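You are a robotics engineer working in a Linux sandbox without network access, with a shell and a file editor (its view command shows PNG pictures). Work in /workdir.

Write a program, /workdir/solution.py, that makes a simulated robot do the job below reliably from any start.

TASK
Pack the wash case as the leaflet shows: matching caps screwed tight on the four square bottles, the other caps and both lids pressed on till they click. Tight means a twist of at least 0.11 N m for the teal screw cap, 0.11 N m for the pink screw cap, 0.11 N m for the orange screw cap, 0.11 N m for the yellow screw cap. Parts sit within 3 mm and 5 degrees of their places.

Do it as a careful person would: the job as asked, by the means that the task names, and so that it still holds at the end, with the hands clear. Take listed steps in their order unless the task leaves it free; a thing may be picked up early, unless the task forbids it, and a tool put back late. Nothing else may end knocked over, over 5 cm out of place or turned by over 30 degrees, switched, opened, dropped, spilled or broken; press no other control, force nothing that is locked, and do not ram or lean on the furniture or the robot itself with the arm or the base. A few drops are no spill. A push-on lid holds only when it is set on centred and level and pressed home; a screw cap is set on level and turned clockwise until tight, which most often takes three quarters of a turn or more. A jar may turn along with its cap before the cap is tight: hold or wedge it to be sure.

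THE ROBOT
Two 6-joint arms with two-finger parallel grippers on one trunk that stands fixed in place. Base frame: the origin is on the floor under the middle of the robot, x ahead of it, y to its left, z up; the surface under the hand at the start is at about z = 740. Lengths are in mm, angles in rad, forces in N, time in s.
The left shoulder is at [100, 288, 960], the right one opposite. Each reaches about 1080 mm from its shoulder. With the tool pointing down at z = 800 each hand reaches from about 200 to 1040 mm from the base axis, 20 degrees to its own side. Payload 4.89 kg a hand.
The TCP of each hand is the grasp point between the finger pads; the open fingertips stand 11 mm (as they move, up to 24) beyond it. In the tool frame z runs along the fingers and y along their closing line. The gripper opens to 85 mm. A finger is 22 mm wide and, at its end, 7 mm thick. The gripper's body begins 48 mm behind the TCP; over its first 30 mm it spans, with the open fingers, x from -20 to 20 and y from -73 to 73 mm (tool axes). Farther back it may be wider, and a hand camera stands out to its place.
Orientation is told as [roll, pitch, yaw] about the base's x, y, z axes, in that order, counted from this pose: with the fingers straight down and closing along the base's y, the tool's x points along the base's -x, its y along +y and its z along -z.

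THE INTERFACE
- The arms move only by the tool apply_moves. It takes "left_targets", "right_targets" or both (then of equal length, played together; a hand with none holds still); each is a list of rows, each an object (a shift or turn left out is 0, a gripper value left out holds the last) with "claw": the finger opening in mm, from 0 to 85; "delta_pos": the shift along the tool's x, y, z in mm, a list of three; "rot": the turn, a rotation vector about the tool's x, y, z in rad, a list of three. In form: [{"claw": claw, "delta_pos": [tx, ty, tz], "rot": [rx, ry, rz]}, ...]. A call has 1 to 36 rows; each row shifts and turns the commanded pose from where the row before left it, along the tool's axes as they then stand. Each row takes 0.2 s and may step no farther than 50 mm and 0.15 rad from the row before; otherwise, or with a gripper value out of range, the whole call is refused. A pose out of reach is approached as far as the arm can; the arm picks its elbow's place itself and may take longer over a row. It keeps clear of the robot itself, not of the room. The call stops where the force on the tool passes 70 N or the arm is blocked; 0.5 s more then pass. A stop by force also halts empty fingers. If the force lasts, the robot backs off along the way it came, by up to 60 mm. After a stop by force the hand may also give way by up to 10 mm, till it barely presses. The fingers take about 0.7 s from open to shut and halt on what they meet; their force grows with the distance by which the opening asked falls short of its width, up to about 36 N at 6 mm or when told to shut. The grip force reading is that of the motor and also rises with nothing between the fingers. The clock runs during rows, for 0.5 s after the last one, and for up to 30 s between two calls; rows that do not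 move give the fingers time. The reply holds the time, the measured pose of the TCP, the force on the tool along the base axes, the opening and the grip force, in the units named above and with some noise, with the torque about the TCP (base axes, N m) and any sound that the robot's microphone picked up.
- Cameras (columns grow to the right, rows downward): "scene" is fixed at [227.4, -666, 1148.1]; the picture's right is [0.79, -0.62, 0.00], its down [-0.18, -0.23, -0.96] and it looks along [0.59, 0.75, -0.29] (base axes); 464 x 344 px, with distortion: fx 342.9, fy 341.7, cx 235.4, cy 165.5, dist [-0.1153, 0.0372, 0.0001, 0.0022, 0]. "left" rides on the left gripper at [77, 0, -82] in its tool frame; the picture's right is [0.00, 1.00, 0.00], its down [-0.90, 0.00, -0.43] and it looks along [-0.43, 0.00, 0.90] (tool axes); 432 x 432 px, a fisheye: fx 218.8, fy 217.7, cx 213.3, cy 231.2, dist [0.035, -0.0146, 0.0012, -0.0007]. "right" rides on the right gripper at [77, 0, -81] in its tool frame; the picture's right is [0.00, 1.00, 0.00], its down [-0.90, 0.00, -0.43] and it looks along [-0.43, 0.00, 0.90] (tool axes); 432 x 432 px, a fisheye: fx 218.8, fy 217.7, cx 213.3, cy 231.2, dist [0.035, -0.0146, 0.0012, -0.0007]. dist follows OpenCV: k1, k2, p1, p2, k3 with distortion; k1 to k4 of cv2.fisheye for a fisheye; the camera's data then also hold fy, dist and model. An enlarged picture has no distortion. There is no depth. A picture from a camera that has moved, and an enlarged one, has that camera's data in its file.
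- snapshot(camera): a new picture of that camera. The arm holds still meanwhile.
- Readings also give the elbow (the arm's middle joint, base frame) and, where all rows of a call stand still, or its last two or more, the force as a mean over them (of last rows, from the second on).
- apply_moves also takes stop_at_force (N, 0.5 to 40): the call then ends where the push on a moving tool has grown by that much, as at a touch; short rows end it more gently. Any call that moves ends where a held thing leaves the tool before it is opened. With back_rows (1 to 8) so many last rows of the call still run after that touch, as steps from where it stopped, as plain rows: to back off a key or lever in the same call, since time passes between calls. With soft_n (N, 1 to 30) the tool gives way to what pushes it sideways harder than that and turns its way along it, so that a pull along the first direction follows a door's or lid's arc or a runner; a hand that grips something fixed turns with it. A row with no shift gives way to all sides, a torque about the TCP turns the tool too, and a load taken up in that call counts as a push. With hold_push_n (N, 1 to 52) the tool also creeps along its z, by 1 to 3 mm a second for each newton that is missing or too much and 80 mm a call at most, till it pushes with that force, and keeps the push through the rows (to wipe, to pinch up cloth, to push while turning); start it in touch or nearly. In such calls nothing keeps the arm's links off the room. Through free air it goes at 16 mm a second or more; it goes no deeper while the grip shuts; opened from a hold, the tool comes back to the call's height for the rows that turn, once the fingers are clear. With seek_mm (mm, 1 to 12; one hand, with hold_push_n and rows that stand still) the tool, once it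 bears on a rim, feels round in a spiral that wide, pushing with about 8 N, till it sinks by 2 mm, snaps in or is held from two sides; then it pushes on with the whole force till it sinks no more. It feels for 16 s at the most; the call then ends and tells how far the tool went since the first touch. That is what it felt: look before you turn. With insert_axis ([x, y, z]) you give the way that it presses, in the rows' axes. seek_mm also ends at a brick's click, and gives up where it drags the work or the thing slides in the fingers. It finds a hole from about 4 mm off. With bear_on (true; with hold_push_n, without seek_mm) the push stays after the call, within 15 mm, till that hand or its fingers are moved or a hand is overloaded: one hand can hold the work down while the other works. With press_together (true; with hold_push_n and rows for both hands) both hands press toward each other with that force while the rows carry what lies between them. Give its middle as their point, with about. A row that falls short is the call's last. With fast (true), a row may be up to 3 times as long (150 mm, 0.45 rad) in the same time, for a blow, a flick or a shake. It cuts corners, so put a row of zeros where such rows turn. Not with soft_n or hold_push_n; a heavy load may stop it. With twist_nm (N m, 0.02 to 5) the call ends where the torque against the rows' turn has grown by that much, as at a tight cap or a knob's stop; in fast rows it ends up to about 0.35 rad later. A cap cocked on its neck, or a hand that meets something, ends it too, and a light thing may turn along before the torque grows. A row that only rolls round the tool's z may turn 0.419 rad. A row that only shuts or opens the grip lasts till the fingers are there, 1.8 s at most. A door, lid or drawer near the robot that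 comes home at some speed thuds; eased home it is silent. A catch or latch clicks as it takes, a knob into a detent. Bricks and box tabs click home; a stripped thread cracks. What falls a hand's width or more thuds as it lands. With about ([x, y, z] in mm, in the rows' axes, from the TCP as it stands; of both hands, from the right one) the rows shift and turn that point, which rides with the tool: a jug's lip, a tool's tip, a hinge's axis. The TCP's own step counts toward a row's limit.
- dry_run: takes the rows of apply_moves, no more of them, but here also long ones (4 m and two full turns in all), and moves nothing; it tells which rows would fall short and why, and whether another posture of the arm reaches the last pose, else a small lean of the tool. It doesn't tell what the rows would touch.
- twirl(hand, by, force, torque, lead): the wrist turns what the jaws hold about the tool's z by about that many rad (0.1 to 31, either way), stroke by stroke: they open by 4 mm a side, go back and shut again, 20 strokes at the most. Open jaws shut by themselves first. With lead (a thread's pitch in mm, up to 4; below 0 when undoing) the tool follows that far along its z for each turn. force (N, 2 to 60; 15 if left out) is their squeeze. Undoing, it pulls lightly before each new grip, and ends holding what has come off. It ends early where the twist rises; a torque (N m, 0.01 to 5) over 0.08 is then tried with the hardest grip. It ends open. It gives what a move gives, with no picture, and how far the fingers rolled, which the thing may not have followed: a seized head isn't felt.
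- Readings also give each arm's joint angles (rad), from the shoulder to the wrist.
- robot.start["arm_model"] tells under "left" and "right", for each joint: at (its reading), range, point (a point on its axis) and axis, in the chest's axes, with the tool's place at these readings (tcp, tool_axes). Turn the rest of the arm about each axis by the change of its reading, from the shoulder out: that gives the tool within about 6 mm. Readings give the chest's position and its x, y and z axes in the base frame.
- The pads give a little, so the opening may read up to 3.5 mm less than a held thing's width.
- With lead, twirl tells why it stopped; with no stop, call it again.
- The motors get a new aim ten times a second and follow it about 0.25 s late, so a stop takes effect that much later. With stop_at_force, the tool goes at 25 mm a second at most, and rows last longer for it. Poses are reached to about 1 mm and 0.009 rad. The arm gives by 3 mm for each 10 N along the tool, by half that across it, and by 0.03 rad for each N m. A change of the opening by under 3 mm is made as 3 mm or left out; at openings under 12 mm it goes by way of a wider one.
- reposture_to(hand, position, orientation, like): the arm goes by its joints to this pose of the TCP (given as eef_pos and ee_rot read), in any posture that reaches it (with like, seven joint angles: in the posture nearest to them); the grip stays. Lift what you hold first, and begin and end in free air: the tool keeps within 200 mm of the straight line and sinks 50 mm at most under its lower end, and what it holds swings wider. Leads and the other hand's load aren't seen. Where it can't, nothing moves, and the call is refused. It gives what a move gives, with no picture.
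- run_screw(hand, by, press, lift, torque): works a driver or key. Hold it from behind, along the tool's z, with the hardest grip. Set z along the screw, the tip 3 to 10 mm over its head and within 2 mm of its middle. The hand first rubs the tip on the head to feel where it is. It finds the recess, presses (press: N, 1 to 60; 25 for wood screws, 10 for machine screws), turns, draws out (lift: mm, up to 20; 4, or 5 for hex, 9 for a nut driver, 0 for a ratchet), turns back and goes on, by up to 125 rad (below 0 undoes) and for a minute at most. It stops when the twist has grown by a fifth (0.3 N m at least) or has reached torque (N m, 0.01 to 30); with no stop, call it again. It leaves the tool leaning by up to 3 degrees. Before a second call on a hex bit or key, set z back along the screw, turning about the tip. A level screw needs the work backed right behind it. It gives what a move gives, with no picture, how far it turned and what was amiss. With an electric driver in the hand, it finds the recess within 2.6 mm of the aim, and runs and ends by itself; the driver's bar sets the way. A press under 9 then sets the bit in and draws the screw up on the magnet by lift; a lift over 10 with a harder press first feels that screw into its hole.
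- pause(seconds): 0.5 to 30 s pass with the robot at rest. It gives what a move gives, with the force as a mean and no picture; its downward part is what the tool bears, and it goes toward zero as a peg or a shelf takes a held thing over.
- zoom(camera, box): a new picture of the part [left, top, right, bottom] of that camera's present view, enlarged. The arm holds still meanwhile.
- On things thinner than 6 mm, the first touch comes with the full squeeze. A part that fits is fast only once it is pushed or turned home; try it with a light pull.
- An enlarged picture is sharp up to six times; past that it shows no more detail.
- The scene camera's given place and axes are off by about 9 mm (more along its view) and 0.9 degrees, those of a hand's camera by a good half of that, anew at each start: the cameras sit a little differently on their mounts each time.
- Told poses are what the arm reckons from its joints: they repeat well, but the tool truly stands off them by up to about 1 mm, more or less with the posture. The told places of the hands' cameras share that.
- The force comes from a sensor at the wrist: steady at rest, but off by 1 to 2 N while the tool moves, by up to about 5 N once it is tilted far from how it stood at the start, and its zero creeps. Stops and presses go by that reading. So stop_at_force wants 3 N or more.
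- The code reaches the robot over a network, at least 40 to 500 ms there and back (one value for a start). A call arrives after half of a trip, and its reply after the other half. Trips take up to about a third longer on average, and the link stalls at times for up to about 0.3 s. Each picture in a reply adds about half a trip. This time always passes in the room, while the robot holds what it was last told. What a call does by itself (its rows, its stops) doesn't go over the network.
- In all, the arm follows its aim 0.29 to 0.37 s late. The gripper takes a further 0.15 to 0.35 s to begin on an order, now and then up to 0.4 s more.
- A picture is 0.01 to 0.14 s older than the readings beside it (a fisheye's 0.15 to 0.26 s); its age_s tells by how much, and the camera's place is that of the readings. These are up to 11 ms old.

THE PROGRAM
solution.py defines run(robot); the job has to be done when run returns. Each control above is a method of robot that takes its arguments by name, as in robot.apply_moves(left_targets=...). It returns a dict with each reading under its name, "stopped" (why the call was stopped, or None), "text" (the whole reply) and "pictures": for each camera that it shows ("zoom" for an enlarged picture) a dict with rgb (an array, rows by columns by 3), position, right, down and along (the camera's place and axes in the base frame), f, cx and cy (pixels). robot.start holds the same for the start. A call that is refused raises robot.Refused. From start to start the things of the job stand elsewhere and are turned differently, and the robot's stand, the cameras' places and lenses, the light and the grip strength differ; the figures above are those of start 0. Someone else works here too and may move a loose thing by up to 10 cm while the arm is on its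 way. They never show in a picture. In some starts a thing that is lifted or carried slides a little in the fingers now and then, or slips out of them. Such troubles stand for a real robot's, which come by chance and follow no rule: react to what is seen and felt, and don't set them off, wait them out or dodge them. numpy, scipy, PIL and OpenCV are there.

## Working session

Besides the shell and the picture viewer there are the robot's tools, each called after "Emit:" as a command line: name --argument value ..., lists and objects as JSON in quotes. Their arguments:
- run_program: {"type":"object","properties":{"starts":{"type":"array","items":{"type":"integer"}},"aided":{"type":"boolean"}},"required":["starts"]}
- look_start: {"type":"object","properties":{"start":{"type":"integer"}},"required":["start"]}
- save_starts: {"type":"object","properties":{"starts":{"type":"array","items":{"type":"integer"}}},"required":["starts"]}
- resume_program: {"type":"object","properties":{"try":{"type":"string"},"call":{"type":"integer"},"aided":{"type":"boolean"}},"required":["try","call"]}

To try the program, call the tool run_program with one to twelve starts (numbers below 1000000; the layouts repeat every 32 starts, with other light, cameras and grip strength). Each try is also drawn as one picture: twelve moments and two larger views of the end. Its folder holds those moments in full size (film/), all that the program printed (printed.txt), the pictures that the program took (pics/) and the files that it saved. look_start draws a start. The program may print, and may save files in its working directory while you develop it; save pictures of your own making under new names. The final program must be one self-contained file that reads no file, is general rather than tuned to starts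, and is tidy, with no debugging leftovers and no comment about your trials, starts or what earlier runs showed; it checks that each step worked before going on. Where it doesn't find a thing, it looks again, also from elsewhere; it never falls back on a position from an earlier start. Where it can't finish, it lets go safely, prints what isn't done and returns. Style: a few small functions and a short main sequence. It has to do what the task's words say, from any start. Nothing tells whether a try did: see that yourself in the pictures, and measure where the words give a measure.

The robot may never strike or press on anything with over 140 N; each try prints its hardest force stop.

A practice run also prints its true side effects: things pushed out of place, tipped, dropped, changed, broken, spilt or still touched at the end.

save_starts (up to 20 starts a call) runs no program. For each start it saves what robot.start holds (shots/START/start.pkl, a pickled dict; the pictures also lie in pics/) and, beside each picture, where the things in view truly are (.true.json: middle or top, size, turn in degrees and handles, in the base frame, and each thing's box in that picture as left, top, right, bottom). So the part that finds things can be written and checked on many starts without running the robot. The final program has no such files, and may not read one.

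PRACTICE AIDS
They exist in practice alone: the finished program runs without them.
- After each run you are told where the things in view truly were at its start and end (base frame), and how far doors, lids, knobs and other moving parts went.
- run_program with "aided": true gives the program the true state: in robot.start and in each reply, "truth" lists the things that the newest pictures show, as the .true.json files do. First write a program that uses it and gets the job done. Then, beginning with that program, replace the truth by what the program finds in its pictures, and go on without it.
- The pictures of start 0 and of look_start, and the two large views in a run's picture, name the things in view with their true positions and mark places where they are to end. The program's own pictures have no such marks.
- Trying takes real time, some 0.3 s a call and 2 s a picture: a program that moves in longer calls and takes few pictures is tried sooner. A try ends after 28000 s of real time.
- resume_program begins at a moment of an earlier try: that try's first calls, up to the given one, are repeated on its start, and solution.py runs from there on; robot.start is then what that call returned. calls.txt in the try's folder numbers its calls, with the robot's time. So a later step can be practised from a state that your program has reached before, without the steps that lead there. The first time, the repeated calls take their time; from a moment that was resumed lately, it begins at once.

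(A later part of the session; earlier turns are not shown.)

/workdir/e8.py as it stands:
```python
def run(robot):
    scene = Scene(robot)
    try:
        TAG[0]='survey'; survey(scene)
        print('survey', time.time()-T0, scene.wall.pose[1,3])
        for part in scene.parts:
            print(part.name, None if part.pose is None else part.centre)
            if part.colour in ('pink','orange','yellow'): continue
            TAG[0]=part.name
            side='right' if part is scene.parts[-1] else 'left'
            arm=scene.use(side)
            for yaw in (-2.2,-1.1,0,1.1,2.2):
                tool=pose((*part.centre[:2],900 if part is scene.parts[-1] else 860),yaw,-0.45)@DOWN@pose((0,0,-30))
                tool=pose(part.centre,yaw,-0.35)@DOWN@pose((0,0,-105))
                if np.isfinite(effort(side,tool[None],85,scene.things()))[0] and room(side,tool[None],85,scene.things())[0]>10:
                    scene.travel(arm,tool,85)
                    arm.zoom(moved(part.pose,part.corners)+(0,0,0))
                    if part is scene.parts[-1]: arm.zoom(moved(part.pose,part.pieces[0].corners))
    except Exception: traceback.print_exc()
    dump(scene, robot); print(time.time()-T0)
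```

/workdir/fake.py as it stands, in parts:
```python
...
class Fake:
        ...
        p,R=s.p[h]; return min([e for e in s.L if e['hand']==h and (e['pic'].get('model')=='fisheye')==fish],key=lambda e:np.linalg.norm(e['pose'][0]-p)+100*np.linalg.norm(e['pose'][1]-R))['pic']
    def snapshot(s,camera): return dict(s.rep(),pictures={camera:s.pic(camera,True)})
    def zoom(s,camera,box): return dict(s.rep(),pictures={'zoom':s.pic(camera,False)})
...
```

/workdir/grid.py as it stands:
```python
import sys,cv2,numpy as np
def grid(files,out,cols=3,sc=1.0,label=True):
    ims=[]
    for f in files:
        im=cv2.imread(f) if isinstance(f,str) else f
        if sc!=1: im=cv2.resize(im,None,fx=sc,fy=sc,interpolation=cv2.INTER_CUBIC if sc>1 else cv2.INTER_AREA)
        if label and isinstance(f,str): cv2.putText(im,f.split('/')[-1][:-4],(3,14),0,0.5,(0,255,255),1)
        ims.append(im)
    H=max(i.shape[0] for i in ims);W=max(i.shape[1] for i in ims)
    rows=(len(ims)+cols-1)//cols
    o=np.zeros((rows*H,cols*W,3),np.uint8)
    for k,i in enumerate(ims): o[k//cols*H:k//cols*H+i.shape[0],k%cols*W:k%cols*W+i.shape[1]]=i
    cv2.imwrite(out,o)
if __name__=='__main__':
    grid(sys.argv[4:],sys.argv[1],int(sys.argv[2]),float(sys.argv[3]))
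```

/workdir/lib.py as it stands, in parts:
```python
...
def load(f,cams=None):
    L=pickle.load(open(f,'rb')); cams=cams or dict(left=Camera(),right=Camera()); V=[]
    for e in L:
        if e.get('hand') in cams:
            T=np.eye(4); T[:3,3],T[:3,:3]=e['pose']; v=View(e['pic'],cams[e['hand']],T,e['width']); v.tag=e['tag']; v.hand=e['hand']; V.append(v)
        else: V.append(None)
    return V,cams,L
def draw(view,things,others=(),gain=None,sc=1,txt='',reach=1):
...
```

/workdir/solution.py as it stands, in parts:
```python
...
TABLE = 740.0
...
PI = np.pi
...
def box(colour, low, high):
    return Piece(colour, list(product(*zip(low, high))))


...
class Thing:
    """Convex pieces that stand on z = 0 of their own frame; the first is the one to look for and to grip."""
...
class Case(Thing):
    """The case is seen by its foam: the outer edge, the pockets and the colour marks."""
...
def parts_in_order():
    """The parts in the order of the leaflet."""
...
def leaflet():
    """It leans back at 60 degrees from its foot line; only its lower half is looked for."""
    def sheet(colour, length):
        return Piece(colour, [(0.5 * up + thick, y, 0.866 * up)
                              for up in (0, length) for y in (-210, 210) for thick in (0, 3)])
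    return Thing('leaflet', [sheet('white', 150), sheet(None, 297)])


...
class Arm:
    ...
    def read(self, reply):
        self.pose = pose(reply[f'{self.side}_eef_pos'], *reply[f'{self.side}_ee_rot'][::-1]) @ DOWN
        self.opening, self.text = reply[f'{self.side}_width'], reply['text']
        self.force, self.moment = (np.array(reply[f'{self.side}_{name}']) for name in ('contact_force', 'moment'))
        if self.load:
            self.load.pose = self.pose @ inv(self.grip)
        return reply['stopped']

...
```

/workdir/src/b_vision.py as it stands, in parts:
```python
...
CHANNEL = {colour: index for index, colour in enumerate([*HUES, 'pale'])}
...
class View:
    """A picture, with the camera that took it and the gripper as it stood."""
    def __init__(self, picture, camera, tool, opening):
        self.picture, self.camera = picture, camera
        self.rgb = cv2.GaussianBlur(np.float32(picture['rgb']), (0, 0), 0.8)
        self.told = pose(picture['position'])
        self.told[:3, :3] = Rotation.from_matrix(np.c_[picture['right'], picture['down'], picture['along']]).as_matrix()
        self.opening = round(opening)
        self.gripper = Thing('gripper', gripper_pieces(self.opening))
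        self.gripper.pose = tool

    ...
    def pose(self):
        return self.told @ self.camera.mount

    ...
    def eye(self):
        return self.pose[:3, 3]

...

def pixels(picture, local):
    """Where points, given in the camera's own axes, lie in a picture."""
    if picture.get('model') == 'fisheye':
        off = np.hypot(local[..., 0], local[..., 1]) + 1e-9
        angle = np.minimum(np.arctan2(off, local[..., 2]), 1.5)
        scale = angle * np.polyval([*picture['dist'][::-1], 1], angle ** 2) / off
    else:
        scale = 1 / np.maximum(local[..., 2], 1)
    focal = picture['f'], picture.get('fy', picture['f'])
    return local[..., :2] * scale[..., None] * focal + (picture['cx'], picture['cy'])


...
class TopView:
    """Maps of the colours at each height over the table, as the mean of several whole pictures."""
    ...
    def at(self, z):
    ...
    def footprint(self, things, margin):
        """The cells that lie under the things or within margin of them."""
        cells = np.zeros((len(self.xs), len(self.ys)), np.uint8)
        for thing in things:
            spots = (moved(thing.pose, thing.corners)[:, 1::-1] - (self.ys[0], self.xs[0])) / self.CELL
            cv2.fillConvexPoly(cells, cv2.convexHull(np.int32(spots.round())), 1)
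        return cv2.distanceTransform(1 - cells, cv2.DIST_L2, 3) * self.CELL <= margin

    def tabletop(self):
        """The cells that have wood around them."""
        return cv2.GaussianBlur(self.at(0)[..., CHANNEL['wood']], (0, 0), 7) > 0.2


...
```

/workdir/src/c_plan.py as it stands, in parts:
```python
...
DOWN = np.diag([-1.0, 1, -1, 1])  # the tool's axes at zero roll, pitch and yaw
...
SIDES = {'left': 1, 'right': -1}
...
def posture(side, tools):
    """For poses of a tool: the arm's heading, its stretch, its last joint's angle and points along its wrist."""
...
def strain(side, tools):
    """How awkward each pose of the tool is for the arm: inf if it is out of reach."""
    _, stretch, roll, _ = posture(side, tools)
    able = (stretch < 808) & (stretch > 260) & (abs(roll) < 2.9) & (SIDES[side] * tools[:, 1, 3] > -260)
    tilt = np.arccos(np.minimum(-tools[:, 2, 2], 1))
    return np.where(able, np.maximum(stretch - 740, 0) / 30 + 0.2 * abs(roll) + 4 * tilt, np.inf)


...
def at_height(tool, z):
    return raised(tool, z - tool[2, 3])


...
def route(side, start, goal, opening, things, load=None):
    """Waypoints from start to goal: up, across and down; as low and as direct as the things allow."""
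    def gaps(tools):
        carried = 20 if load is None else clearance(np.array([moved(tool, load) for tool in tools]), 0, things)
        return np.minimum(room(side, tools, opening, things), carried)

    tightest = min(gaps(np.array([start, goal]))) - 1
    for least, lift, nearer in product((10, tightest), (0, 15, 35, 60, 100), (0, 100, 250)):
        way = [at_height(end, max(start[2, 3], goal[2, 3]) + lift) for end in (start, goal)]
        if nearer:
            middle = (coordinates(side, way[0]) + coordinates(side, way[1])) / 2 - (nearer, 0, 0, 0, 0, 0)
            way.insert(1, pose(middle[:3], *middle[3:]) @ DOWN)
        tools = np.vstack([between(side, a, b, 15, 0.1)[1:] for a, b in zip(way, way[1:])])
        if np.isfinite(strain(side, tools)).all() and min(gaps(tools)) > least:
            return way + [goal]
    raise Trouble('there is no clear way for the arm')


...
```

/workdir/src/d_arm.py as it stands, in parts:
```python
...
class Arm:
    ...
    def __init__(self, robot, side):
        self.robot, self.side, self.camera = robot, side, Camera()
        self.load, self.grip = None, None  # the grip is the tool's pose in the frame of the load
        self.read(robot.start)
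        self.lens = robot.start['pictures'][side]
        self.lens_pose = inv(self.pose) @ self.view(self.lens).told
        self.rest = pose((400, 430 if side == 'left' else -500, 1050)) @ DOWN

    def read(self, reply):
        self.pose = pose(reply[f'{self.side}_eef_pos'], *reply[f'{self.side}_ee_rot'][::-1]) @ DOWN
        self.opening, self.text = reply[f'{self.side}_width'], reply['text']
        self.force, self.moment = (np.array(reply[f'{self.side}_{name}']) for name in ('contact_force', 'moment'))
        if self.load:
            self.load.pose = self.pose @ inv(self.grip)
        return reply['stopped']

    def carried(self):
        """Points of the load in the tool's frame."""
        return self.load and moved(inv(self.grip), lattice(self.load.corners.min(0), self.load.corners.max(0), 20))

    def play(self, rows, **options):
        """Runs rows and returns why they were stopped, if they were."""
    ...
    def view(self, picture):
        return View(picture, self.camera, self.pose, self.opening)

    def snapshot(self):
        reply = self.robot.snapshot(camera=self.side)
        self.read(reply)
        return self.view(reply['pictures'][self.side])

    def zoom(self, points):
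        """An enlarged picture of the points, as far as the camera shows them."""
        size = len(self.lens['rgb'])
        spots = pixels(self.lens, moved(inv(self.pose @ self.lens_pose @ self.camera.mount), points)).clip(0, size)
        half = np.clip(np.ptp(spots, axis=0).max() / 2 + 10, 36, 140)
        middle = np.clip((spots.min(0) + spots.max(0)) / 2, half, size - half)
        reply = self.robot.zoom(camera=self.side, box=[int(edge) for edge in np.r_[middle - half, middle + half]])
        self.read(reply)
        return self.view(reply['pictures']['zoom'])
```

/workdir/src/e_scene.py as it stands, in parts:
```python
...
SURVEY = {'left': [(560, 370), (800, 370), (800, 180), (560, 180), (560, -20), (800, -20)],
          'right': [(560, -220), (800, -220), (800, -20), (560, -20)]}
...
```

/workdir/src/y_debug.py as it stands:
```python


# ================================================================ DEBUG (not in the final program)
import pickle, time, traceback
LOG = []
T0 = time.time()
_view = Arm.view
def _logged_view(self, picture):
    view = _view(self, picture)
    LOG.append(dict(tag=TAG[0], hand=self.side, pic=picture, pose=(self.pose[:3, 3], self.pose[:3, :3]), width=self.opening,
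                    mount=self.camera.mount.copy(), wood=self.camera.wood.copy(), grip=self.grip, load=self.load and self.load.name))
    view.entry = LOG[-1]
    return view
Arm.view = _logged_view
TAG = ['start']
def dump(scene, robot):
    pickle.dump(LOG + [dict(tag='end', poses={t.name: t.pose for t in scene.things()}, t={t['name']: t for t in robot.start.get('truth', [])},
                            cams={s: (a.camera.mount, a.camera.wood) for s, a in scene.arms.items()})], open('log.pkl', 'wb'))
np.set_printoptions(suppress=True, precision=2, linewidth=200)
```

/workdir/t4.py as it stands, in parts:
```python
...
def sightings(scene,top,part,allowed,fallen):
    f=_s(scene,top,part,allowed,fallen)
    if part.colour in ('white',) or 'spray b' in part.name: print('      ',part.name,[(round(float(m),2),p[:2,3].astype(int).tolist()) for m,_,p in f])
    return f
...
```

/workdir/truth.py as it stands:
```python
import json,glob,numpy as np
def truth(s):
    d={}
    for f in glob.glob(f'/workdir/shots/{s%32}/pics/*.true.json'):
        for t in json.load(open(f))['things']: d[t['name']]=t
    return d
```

```bash
cd /workdir && cat > t8.py <<'E'
from lib import *
for side in SIDES:
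    T=np.array([pose((*s,950),-SIDES[side]*PI/2)@DOWN for s in SURVEY[side]]+[pose((400,430 if side=='left' else -500,1050))@DOWN])
    print(side,posture(side,T)[:3],strain(side,T))
E
python3 t8.py
```

```text
left (array([ 0.17 ,  0.114, -0.141, -0.203, -0.519, -0.38 ,  0.434]), array([448.952, 670.91 , 705.587, 495.863, 599.195, 785.512, 394.321]), array([-1.741, -1.685, -1.43 , -1.367, -1.052, -1.191, -0.434])) [0.348 0.337 0.286 0.273 0.21  1.755 0.087]
right (array([ 0.129,  0.088,  0.336,  0.464, -0.625]), array([481.25 , 694.671, 766.438, 575.057, 399.757]), array([1.442, 1.483, 1.235, 1.107, 0.625])) [0.288 0.297 1.128 0.221 0.125]
```

```bash
cd /workdir && python3 - <<'E'
p='/workdir/src/c_plan.py'; s=open(p).read()
s=s.replace("(0, 15, 35, 60, 100), (0, 100, 250)):\n        way = [at_height(end, max(start[2, 3], goal[2, 3]) + lift) for end in (start, goal)]","range(0, 200, 20), (0, 100, 250)):\n        way = [at_height(end, max(end[2, 3], min(start[2, 3], goal[2, 3]) + lift)) for end in (start, goal)]")
open(p,'w').write(s)
E
cat src/[a-e]_*.py src/y_debug.py e8.py > solution.py; python3 fake.py
```

```text
survey 9.82679033279419 591.0
shampoo bottle [599.6   72.95 776.09]
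conditioner bottle [789.33 338.63 776.1 ]
shower gel bottle [686.34  67.95 776.1 ]
lotion bottle [650.78 180.05 776.1 ]
teal screw cap [737.06 250.44 749.  ]
pink screw cap [ 835.7  -200.38  749.  ]
orange screw cap [905.16 -23.66 749.  ]
yellow screw cap [816.87 121.02 749.  ]
toothbrush [857.49 324.4  785.  ]
cream pot [663.58 350.15 762.05]
spray bottle [879.64 253.6  777.5 ]
soap case [818.89 201.94 769.  ]
lip balm [769.67 437.06 771.  ]
green tube cap [885.64 141.72 751.  ]
white pot lid [730.76 148.14 747.5 ]
purple spray cap [888.28  56.79 753.  ]
clear lid [ 750.96 -316.65  796.  ]
10.50462818145752
166 calls
```

Emit:
run_program --starts '[26,31]' --aided true

```text
start 26: the program ran to its end; ended at 7 s after 3 calls; force stops 0; side effects: none; picture: runs/013_start26/film.png
truly, at the start (base frame, mm): wash case middle [582.0, -14.0, 754.0], turned 176.0 degrees; shampoo bottle middle [572.0, 327.0, 776.0], turned -160.0 degrees; conditioner bottle middle [813.0, 305.0, 776.0], turned 72.0 degrees; shower gel bottle middle [644.0, 364.0, 776.0], turned 169.0 degrees; lotion bottle middle [657.0, 114.0, 776.0], turned 123.0 degrees; spray bottle middle [771.0, 180.0, 777.0], turned -145.0 degrees; cream pot middle [451.0, 119.0, 762.0], turned -165.0 degrees; travel toothbrush middle [702.0, 260.0, 785.0], turned -108.0 degrees; lip balm middle [752.0, 425.0, 771.0], turned 170.0 degrees; soap case middle [584.0, 403.0, 769.0], turned 29.0 degrees; teal screw cap middle [729.0, 127.0, 749.0], turned 74.0 degrees; pink screw cap middle [751.0, 329.0, 749.0], turned 47.0 degrees; orange screw cap middle [639.0, 240.0, 749.0], turned -50.0 degrees; yellow screw cap middle [852.0, 392.0, 749.0], turned -15.0 degrees; purple spray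 cap middle [837.0, -44.0, 753.0], turned 90.0 degrees; white pot lid middle [790.0, 97.0, 747.0], turned -102.0 degrees
truly, at the end (base frame, mm): wash case middle [582.0, -14.0, 754.0], turned 176.0 degrees; shampoo bottle middle [572.0, 327.0, 776.0], turned -160.0 degrees; conditioner bottle middle [813.0, 305.0, 776.0], turned 72.0 degrees; shower gel bottle middle [644.0, 364.0, 776.0], turned 169.0 degrees; lotion bottle middle [657.0, 114.0, 776.0], turned 123.0 degrees; spray bottle middle [771.0, 180.0, 777.0], turned -145.0 degrees; cream pot middle [451.0, 119.0, 762.0], turned -165.0 degrees; travel toothbrush middle [702.0, 260.0, 785.0], turned -108.0 degrees; lip balm middle [752.0, 425.0, 771.0], turned 170.0 degrees; soap case middle [584.0, 403.0, 769.0], turned 29.0 degrees; teal screw cap middle [729.0, 127.0, 749.0], turned 74.0 degrees; pink screw cap middle [751.0, 329.0, 749.0], turned 47.0 degrees; orange screw cap middle [639.0, 240.0, 749.0], turned -50.0 degrees; yellow screw cap middle [852.0, 392.0, 749.0], turned -15.0 degrees; purple spray cap middle [837.0, -44.0, 753.0], turned 90.0 degrees; white pot lid middle [790.0, 97.0, 747.0], turned -102.0 degrees
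Traceback (most recent call last):
  File "solution.py", line 962, in run
    TAG[0]='survey'; survey(scene)
                     ~~~~~~^^^^^^^
  File "solution.py", line 921, in survey
    right, left = sweep(scene, 'right', SURVEY['right']), sweep(scene, 'left', SURVEY['left'][::-1])
                  ~~~~~^^^^^^^^^^^^^^^^^^^^^^^^^^^^^^^^^
  File "solution.py", line 847, in sweep
    views.append(arm.snapshot())
                 ~~~~~~~~~~~~^^
  File "solution.py", line 784, in snapshot
    self.read(reply)
    ~~~~~~~~~^^^^^^^
  File "solution.py", line 734, in read
    self.pose = pose(reply[f'{self.side}_eef_pos'], *reply[f'{self.side}_ee_rot'][::-1]) @ DOWN
                     ~~~~~^^^^^^^^^^^^^^^^^^^^^^^^
KeyError: 'right_eef_pos'
4.6251630783081055

start 31: the program ran to its end; ended at 6 s after 3 calls; force stops 0; side effects: none; picture: runs/013_start31/film.png
truly, at the start (base frame, mm): wash case middle [593.0, 36.0, 754.0], turned -88.0 degrees; shampoo bottle middle [423.0, 96.0, 776.0], turned 76.0 degrees; conditioner bottle middle [550.0, 411.0, 776.0], turned 140.0 degrees; shower gel bottle middle [534.0, 240.0, 776.0], turned -162.0 degrees; lotion bottle middle [493.0, 520.0, 776.0], turned -101.0 degrees; spray bottle middle [454.0, 186.0, 777.0], turned -46.0 degrees; cream pot middle [610.0, 259.0, 762.0], turned -44.0 degrees; travel toothbrush middle [684.0, 364.0, 785.0], turned -122.0 degrees; lip balm middle [718.0, 198.0, 771.0], turned -70.0 degrees; soap case middle [675.0, 438.0, 769.0], turned -56.0 degrees; teal screw cap middle [825.0, 368.0, 749.0], turned -116.0 degrees; pink screw cap middle [738.0, 277.0, 749.0], turned -39.0 degrees; orange screw cap middle [468.0, -68.0, 749.0], turned 6.0 degrees;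 yellow screw cap middle [581.0, 344.0, 749.0], turned 165.0 degrees; purple spray cap middle [752.0, -216.0, 753.0], turned -103.0 degrees; white pot lid middle [764.0, 97.0, 747.0], turned -136.0 degrees
truly, at the end (base frame, mm): wash case middle [593.0, 36.0, 754.0], turned -88.0 degrees; shampoo bottle middle [423.0, 96.0, 776.0], turned 76.0 degrees; conditioner bottle middle [550.0, 411.0, 776.0], turned 140.0 degrees; shower gel bottle middle [534.0, 240.0, 776.0], turned -162.0 degrees; lotion bottle middle [493.0, 520.0, 776.0], turned -101.0 degrees; spray bottle middle [454.0, 186.0, 777.0], turned -46.0 degrees; cream pot middle [610.0, 259.0, 762.0], turned -44.0 degrees; travel toothbrush middle [684.0, 364.0, 785.0], turned -122.0 degrees; lip balm middle [718.0, 198.0, 771.0], turned -70.0 degrees; soap case middle [675.0, 438.0, 769.0], turned -56.0 degrees; teal screw cap middle [825.0, 368.0, 749.0], turned -116.0 degrees; pink screw cap middle [738.0, 277.0, 749.0], turned -39.0 degrees; orange screw cap middle [468.0, -68.0, 749.0], turned 6.0 degrees; yellow screw cap middle [581.0, 344.0, 749.0], turned 165.0 degrees; purple spray cap middle [752.0, -216.0, 753.0], turned -103.0 degrees; white pot lid middle [764.0, 97.0, 747.0], turned -136.0 degrees
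Traceback (most recent call last):
  File "solution.py", line 962, in run
    TAG[0]='survey'; survey(scene)
                     ~~~~~~^^^^^^^
  File "solution.py", line 921, in survey
    right, left = sweep(scene, 'right', SURVEY['right']), sweep(scene, 'left', SURVEY['left'][::-1])
                  ~~~~~^^^^^^^^^^^^^^^^^^^^^^^^^^^^^^^^^
  File "solution.py", line 847, in sweep
    views.append(arm.snapshot())
                 ~~~~~~~~~~~~^^
  File "solution.py", line 784, in snapshot
    self.read(reply)
    ~~~~~~~~~^^^^^^^
  File "solution.py", line 734, in read
    self.pose = pose(reply[f'{self.side}_eef_pos'], *reply[f'{self.side}_ee_rot'][::-1]) @ DOWN
                     ~~~~~^^^^^^^^^^^^^^^^^^^^^^^^
KeyError: 'right_eef_pos'
4.5275115966796875
```

```bash
cd /workdir && python3 - <<'E'
p='/workdir/src/d_arm.py'; s=open(p).read()
s=s.replace("        self.lens_pose = inv(self.pose) @ self.view(self.lens).told\n","        self.lens_pose = inv(self.pose) @ told_pose(self.lens)\n")
s=s.replace('''        self.pose = pose(reply[f'{self.side}_eef_pos'], *reply[f'{self.side}_ee_rot'][::-1]) @ DOWN
''','''        self.stand(pose(reply[f'{self.side}_eef_pos'], *reply[f'{self.side}_ee_rot'][::-1]) @ DOWN)
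''')
s=s.replace('''        if self.load:
            self.load.pose = self.pose @ inv(self.grip)
        return reply['stopped']
''','''        return reply['stopped']

    def stand(self, tool):
        self.pose = tool
        if self.load:
            self.load.pose = tool @ inv(self.grip)
''')
s=s.replace('''        return View(picture, self.camera''','''        self.stand(told_pose(picture) @ inv(self.lens_pose))
        return View(picture, self.camera''')
s=s.replace('''        reply = self.robot.snapshot(camera=self.side)
        self.read(reply)
        return self.view(reply['pictures'][self.side])''','''        return self.view(self.robot.snapshot(camera=self.side)['pictures'][self.side])''')
s=s.replace("        self.read(reply)\n        return self.view(reply['pictures']['zoom'])","        return self.view(reply['pictures']['zoom'])")
open(p,'w').write(s)
p='/workdir/src/b_vision.py'; s=open(p).read()
s=s.replace('''        self.told = pose(picture['position'])
        self.told[:3, :3] = Rotation.from_matrix(np.c_[picture['right'], picture['down'], picture['along']]).as_matrix()
''','''        self.told = told_pose(picture)
''')
s=s.replace('''def pixels(picture''','''def told_pose(picture):
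    told = pose(picture['position'])
    told[:3, :3] = Rotation.from_matrix(np.c_[picture['right'], picture['down'], picture['along']]).as_matrix()
    return told


def pixels(picture''')
open(p,'w').write(s)
E
sed -i 's/return dict(s.rep(),pictures/return dict(stopped=None,pictures/g' fake.py
cat src/[a-e]_*.py src/y_debug.py e8.py > solution.py; python3 - <<'E'
import pickle
L=pickle.load(open('/workdir/runs/011_start26/log.pkl','rb')); print({k:v for k,v in L[0]['pic'].items() if k!='rgb'}, L[0]['pose'])
import sys; sys.path.insert(0,'/workdir'); from lib import *
for f in ('011_start26','010_start36'):
  V,c,L=load(f'/workdir/runs/{f}/log.pkl')
  for v in V[:9]:
    if v: X=inv(v.gripper.pose)@v.told; print(X[:3,3],Rotation.from_matrix(X[:3,:3]).as_rotvec().round(4))
E
```

```text
{'position': array([ 560.2, -241. , 1029.9]), 'right': array([-1.    ,  0.0026,  0.0085]), 'down': array([0.0089, 0.2259, 0.9741]), 'along': array([ 6.000e-04,  9.741e-01, -2.260e-01]), 'f': 526.5, 'cx': 213.6, 'cy': 152.8, 'age_s': 0.196} (array([ 560.3, -130. , 1039.2]), array([[-7.32330043e-03, -9.99972901e-01, -7.52106125e-04],
       [-6.20783136e-01,  3.95665822e-03,  7.83972348e-01],
       [-7.83948128e-01,  6.20815984e-03, -6.20795290e-01]]))
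[ 76.198  -0.397 -81.247] [-0.348 -0.345  1.544]
[ 76.278  -0.198 -81.185] [-0.348 -0.345  1.544]
[ 76.278  -0.198 -81.185] [-0.348 -0.345  1.544]
[ 76.278  -0.198 -81.185] [-0.348 -0.345  1.544]
[ 76.278  -0.198 -81.185] [-0.348 -0.345  1.544]
[ 76.278  -0.198 -81.185] [-0.348 -0.345  1.544]
[ 76.278  -0.198 -81.185] [-0.348 -0.345  1.544]
[ 77.745  -0.006 -81.667] [-0.351 -0.35   1.541]
[ 77.9     0.033 -81.5  ] [-0.352 -0.349  1.542]
[ 77.403   0.297 -82.1  ] [-0.352 -0.348  1.541]
[ 77.857   0.233 -81.835] [-0.35  -0.351  1.541]
[ 77.762  -0.075 -81.346] [-0.352 -0.351  1.541]
[ 77.857   0.183 -81.635] [-0.351 -0.348  1.541]
[ 77.937   0.154 -81.456] [-0.351 -0.35   1.54 ]
[ 77.053   0.883 -82.129] [-0.348 -0.351  1.542]
[ 76.     -0.173 -81.801] [-0.346 -0.347  1.542]
```

Emit:
run_program --starts '[26]' --aided true

```text
start 26: the program ran to its end; ended at 314 s after 161 calls; force stops 0; side effects: none; picture: runs/014_start26/film.png
truly, at the start (base frame, mm): wash case middle [582.0, -14.0, 754.0], turned 176.0 degrees; shampoo bottle middle [572.0, 327.0, 776.0], turned -160.0 degrees; conditioner bottle middle [813.0, 305.0, 776.0], turned 72.0 degrees; shower gel bottle middle [644.0, 364.0, 776.0], turned 169.0 degrees; lotion bottle middle [657.0, 114.0, 776.0], turned 123.0 degrees; spray bottle middle [771.0, 180.0, 777.0], turned -145.0 degrees; cream pot middle [451.0, 119.0, 762.0], turned -165.0 degrees; travel toothbrush middle [702.0, 260.0, 785.0], turned -108.0 degrees; lip balm middle [752.0, 425.0, 771.0], turned 170.0 degrees; soap case middle [584.0, 403.0, 769.0], turned 29.0 degrees; teal screw cap middle [729.0, 127.0, 749.0], turned 74.0 degrees; pink screw cap middle [751.0, 329.0, 749.0], turned 47.0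 degrees; orange screw cap middle [639.0, 240.0, 749.0], turned -50.0 degrees; yellow screw cap middle [852.0, 392.0, 749.0], turned -15.0 degrees; purple spray cap middle [837.0, -44.0, 753.0], turned 90.0 degrees; white pot lid middle [790.0, 97.0, 747.0], turned -102.0 degrees
truly, at the end (base frame, mm): wash case middle [582.0, -14.0, 754.0], turned 176.0 degrees; shampoo bottle middle [572.0, 327.0, 776.0], turned -160.0 degrees; conditioner bottle middle [813.0, 305.0, 776.0], turned 72.0 degrees; shower gel bottle middle [644.0, 364.0, 776.0], turned 169.0 degrees; lotion bottle middle [657.0, 114.0, 776.0], turned 123.0 degrees; spray bottle middle [771.0, 180.0, 777.0], turned -145.0 degrees; cream pot middle [451.0, 119.0, 762.0], turned -165.0 degrees; travel toothbrush middle [702.0, 260.0, 785.0], turned -108.0 degrees; lip balm middle [752.0, 425.0, 771.0], turned 170.0 degrees; soap case middle [584.0, 403.0, 769.0], turned 29.0 degrees; teal screw cap middle [729.0, 127.0, 749.0], turned 74.0 degrees; pink screw cap middle [751.0, 329.0, 749.0], turned 47.0 degrees; orange screw cap middle [639.0, 240.0, 749.0], turned -50.0 degrees; yellow screw cap middle [852.0, 392.0, 749.0], turned -15.0 degrees; purple spray cap middle [837.0, -44.0, 753.0], turned 90.0 degrees; white pot lid middle [790.0, 97.0, 747.0], turned -102.0 degrees
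survey 58.98497653007507 635.0
shampoo bottle [570.71 327.94 776.1 ]
conditioner bottle [812.39 305.95 776.1 ]
shower gel bottle [642.48 364.03 776.11]
lotion bottle [655.88 114.39 776.11]
teal screw cap [727.16 127.34 749.  ]
pink screw cap [748.83 329.75 749.  ]
orange screw cap [637.53 240.21 749.  ]
yellow screw cap [ 600.06 -393.44  749.  ]
toothbrush [700.61 260.99 785.  ]
cream pot [299.23 512.93 762.05]
spray bottle [770.5 180.3 777.5]
soap case [583.14 404.02 769.  ]
lip balm [751.19 424.88 771.  ]
green tube cap [577.08 142.15 751.  ]
white pot lid [788.61  97.75 747.5 ]
purple spray cap [837.07 -44.11 753.  ]
clear lid [ 649.95 -275.16  796.  ]
234.4939844608307
```

```bash
cd /workdir && cat >> lib.py <<'E'
class FS(Scene):
    def __init__(s):
        s.case, s.leaflet, s.parts = Case(), leaflet(), parts_in_order()
        s.wall = Thing('wall', [box(None, (-200, 0, -50), (1400, 300, 900))]); s.wall.pose=pose((0, 590, TABLE))
        s.table = Thing('table', [box(None, (200, -900, -50), (1400, 900, 0))]); s.table.pose=pose((0, 0, TABLE))
def loadrun(f):
    V,cams,L=load(f if f.endswith('pkl') else glob.glob(f'/workdir/runs/{f}/log.pkl')[0]); E=L[-1]
    for h in cams: cams[h].mount,cams[h].wood=E['cams'][h]
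    for v,e in zip(V,L):
        if v: v.e=e
    sc=FS()
    for t in (sc.case,sc.leaflet,sc.wall,*sc.parts): t.pose=E['poses'].get(t.name)
    return [v for v in V if v],sc,E
E
cat > t9.py <<'E'
from lib import *
import lib
V,sc,E=loadrun('014_start26')
S=[v for v in V if v.tag=='survey' and v.picture.get('model')=='fisheye']; top=TopView(S); print(len(S))
ims=[]
for z in (6,42):
    m=top.at(z); im=np.stack([m[...,CHANNEL['pale']],m[...,CHANNEL['pale']]*.7+m[...,CHANNEL['wood']]*.3,m[...,CHANNEL['wood']]*.5],-1)*top.tabletop()[...,None]
    ims.append(cv2.resize(np.uint8(im[::-1,::-1]*255),None,fx=1.84,fy=1.84)[:,:432+100])
ims+=[draw(v,[]) for v in S if abs(v.eye[0]-560)<20 and v.hand=='left'][:2]
grid(ims,'v/a.png',4)
p=sc.parts[9]; 
for m,_,T in sightings(sc,top,p,top.tabletop()&~top.footprint([sc.case,sc.leaflet,sc.parts[-1]],6),False): print(m,T[:2,3])
E
python3 t9.py
```

```text
10
0.8771959466990349 [789.405  95.775]
0.6269743066954712 [299.231 512.927]
0.360863074664884 [298.138  85.936]
0.2573432807986856 [301.131 346.059]
```

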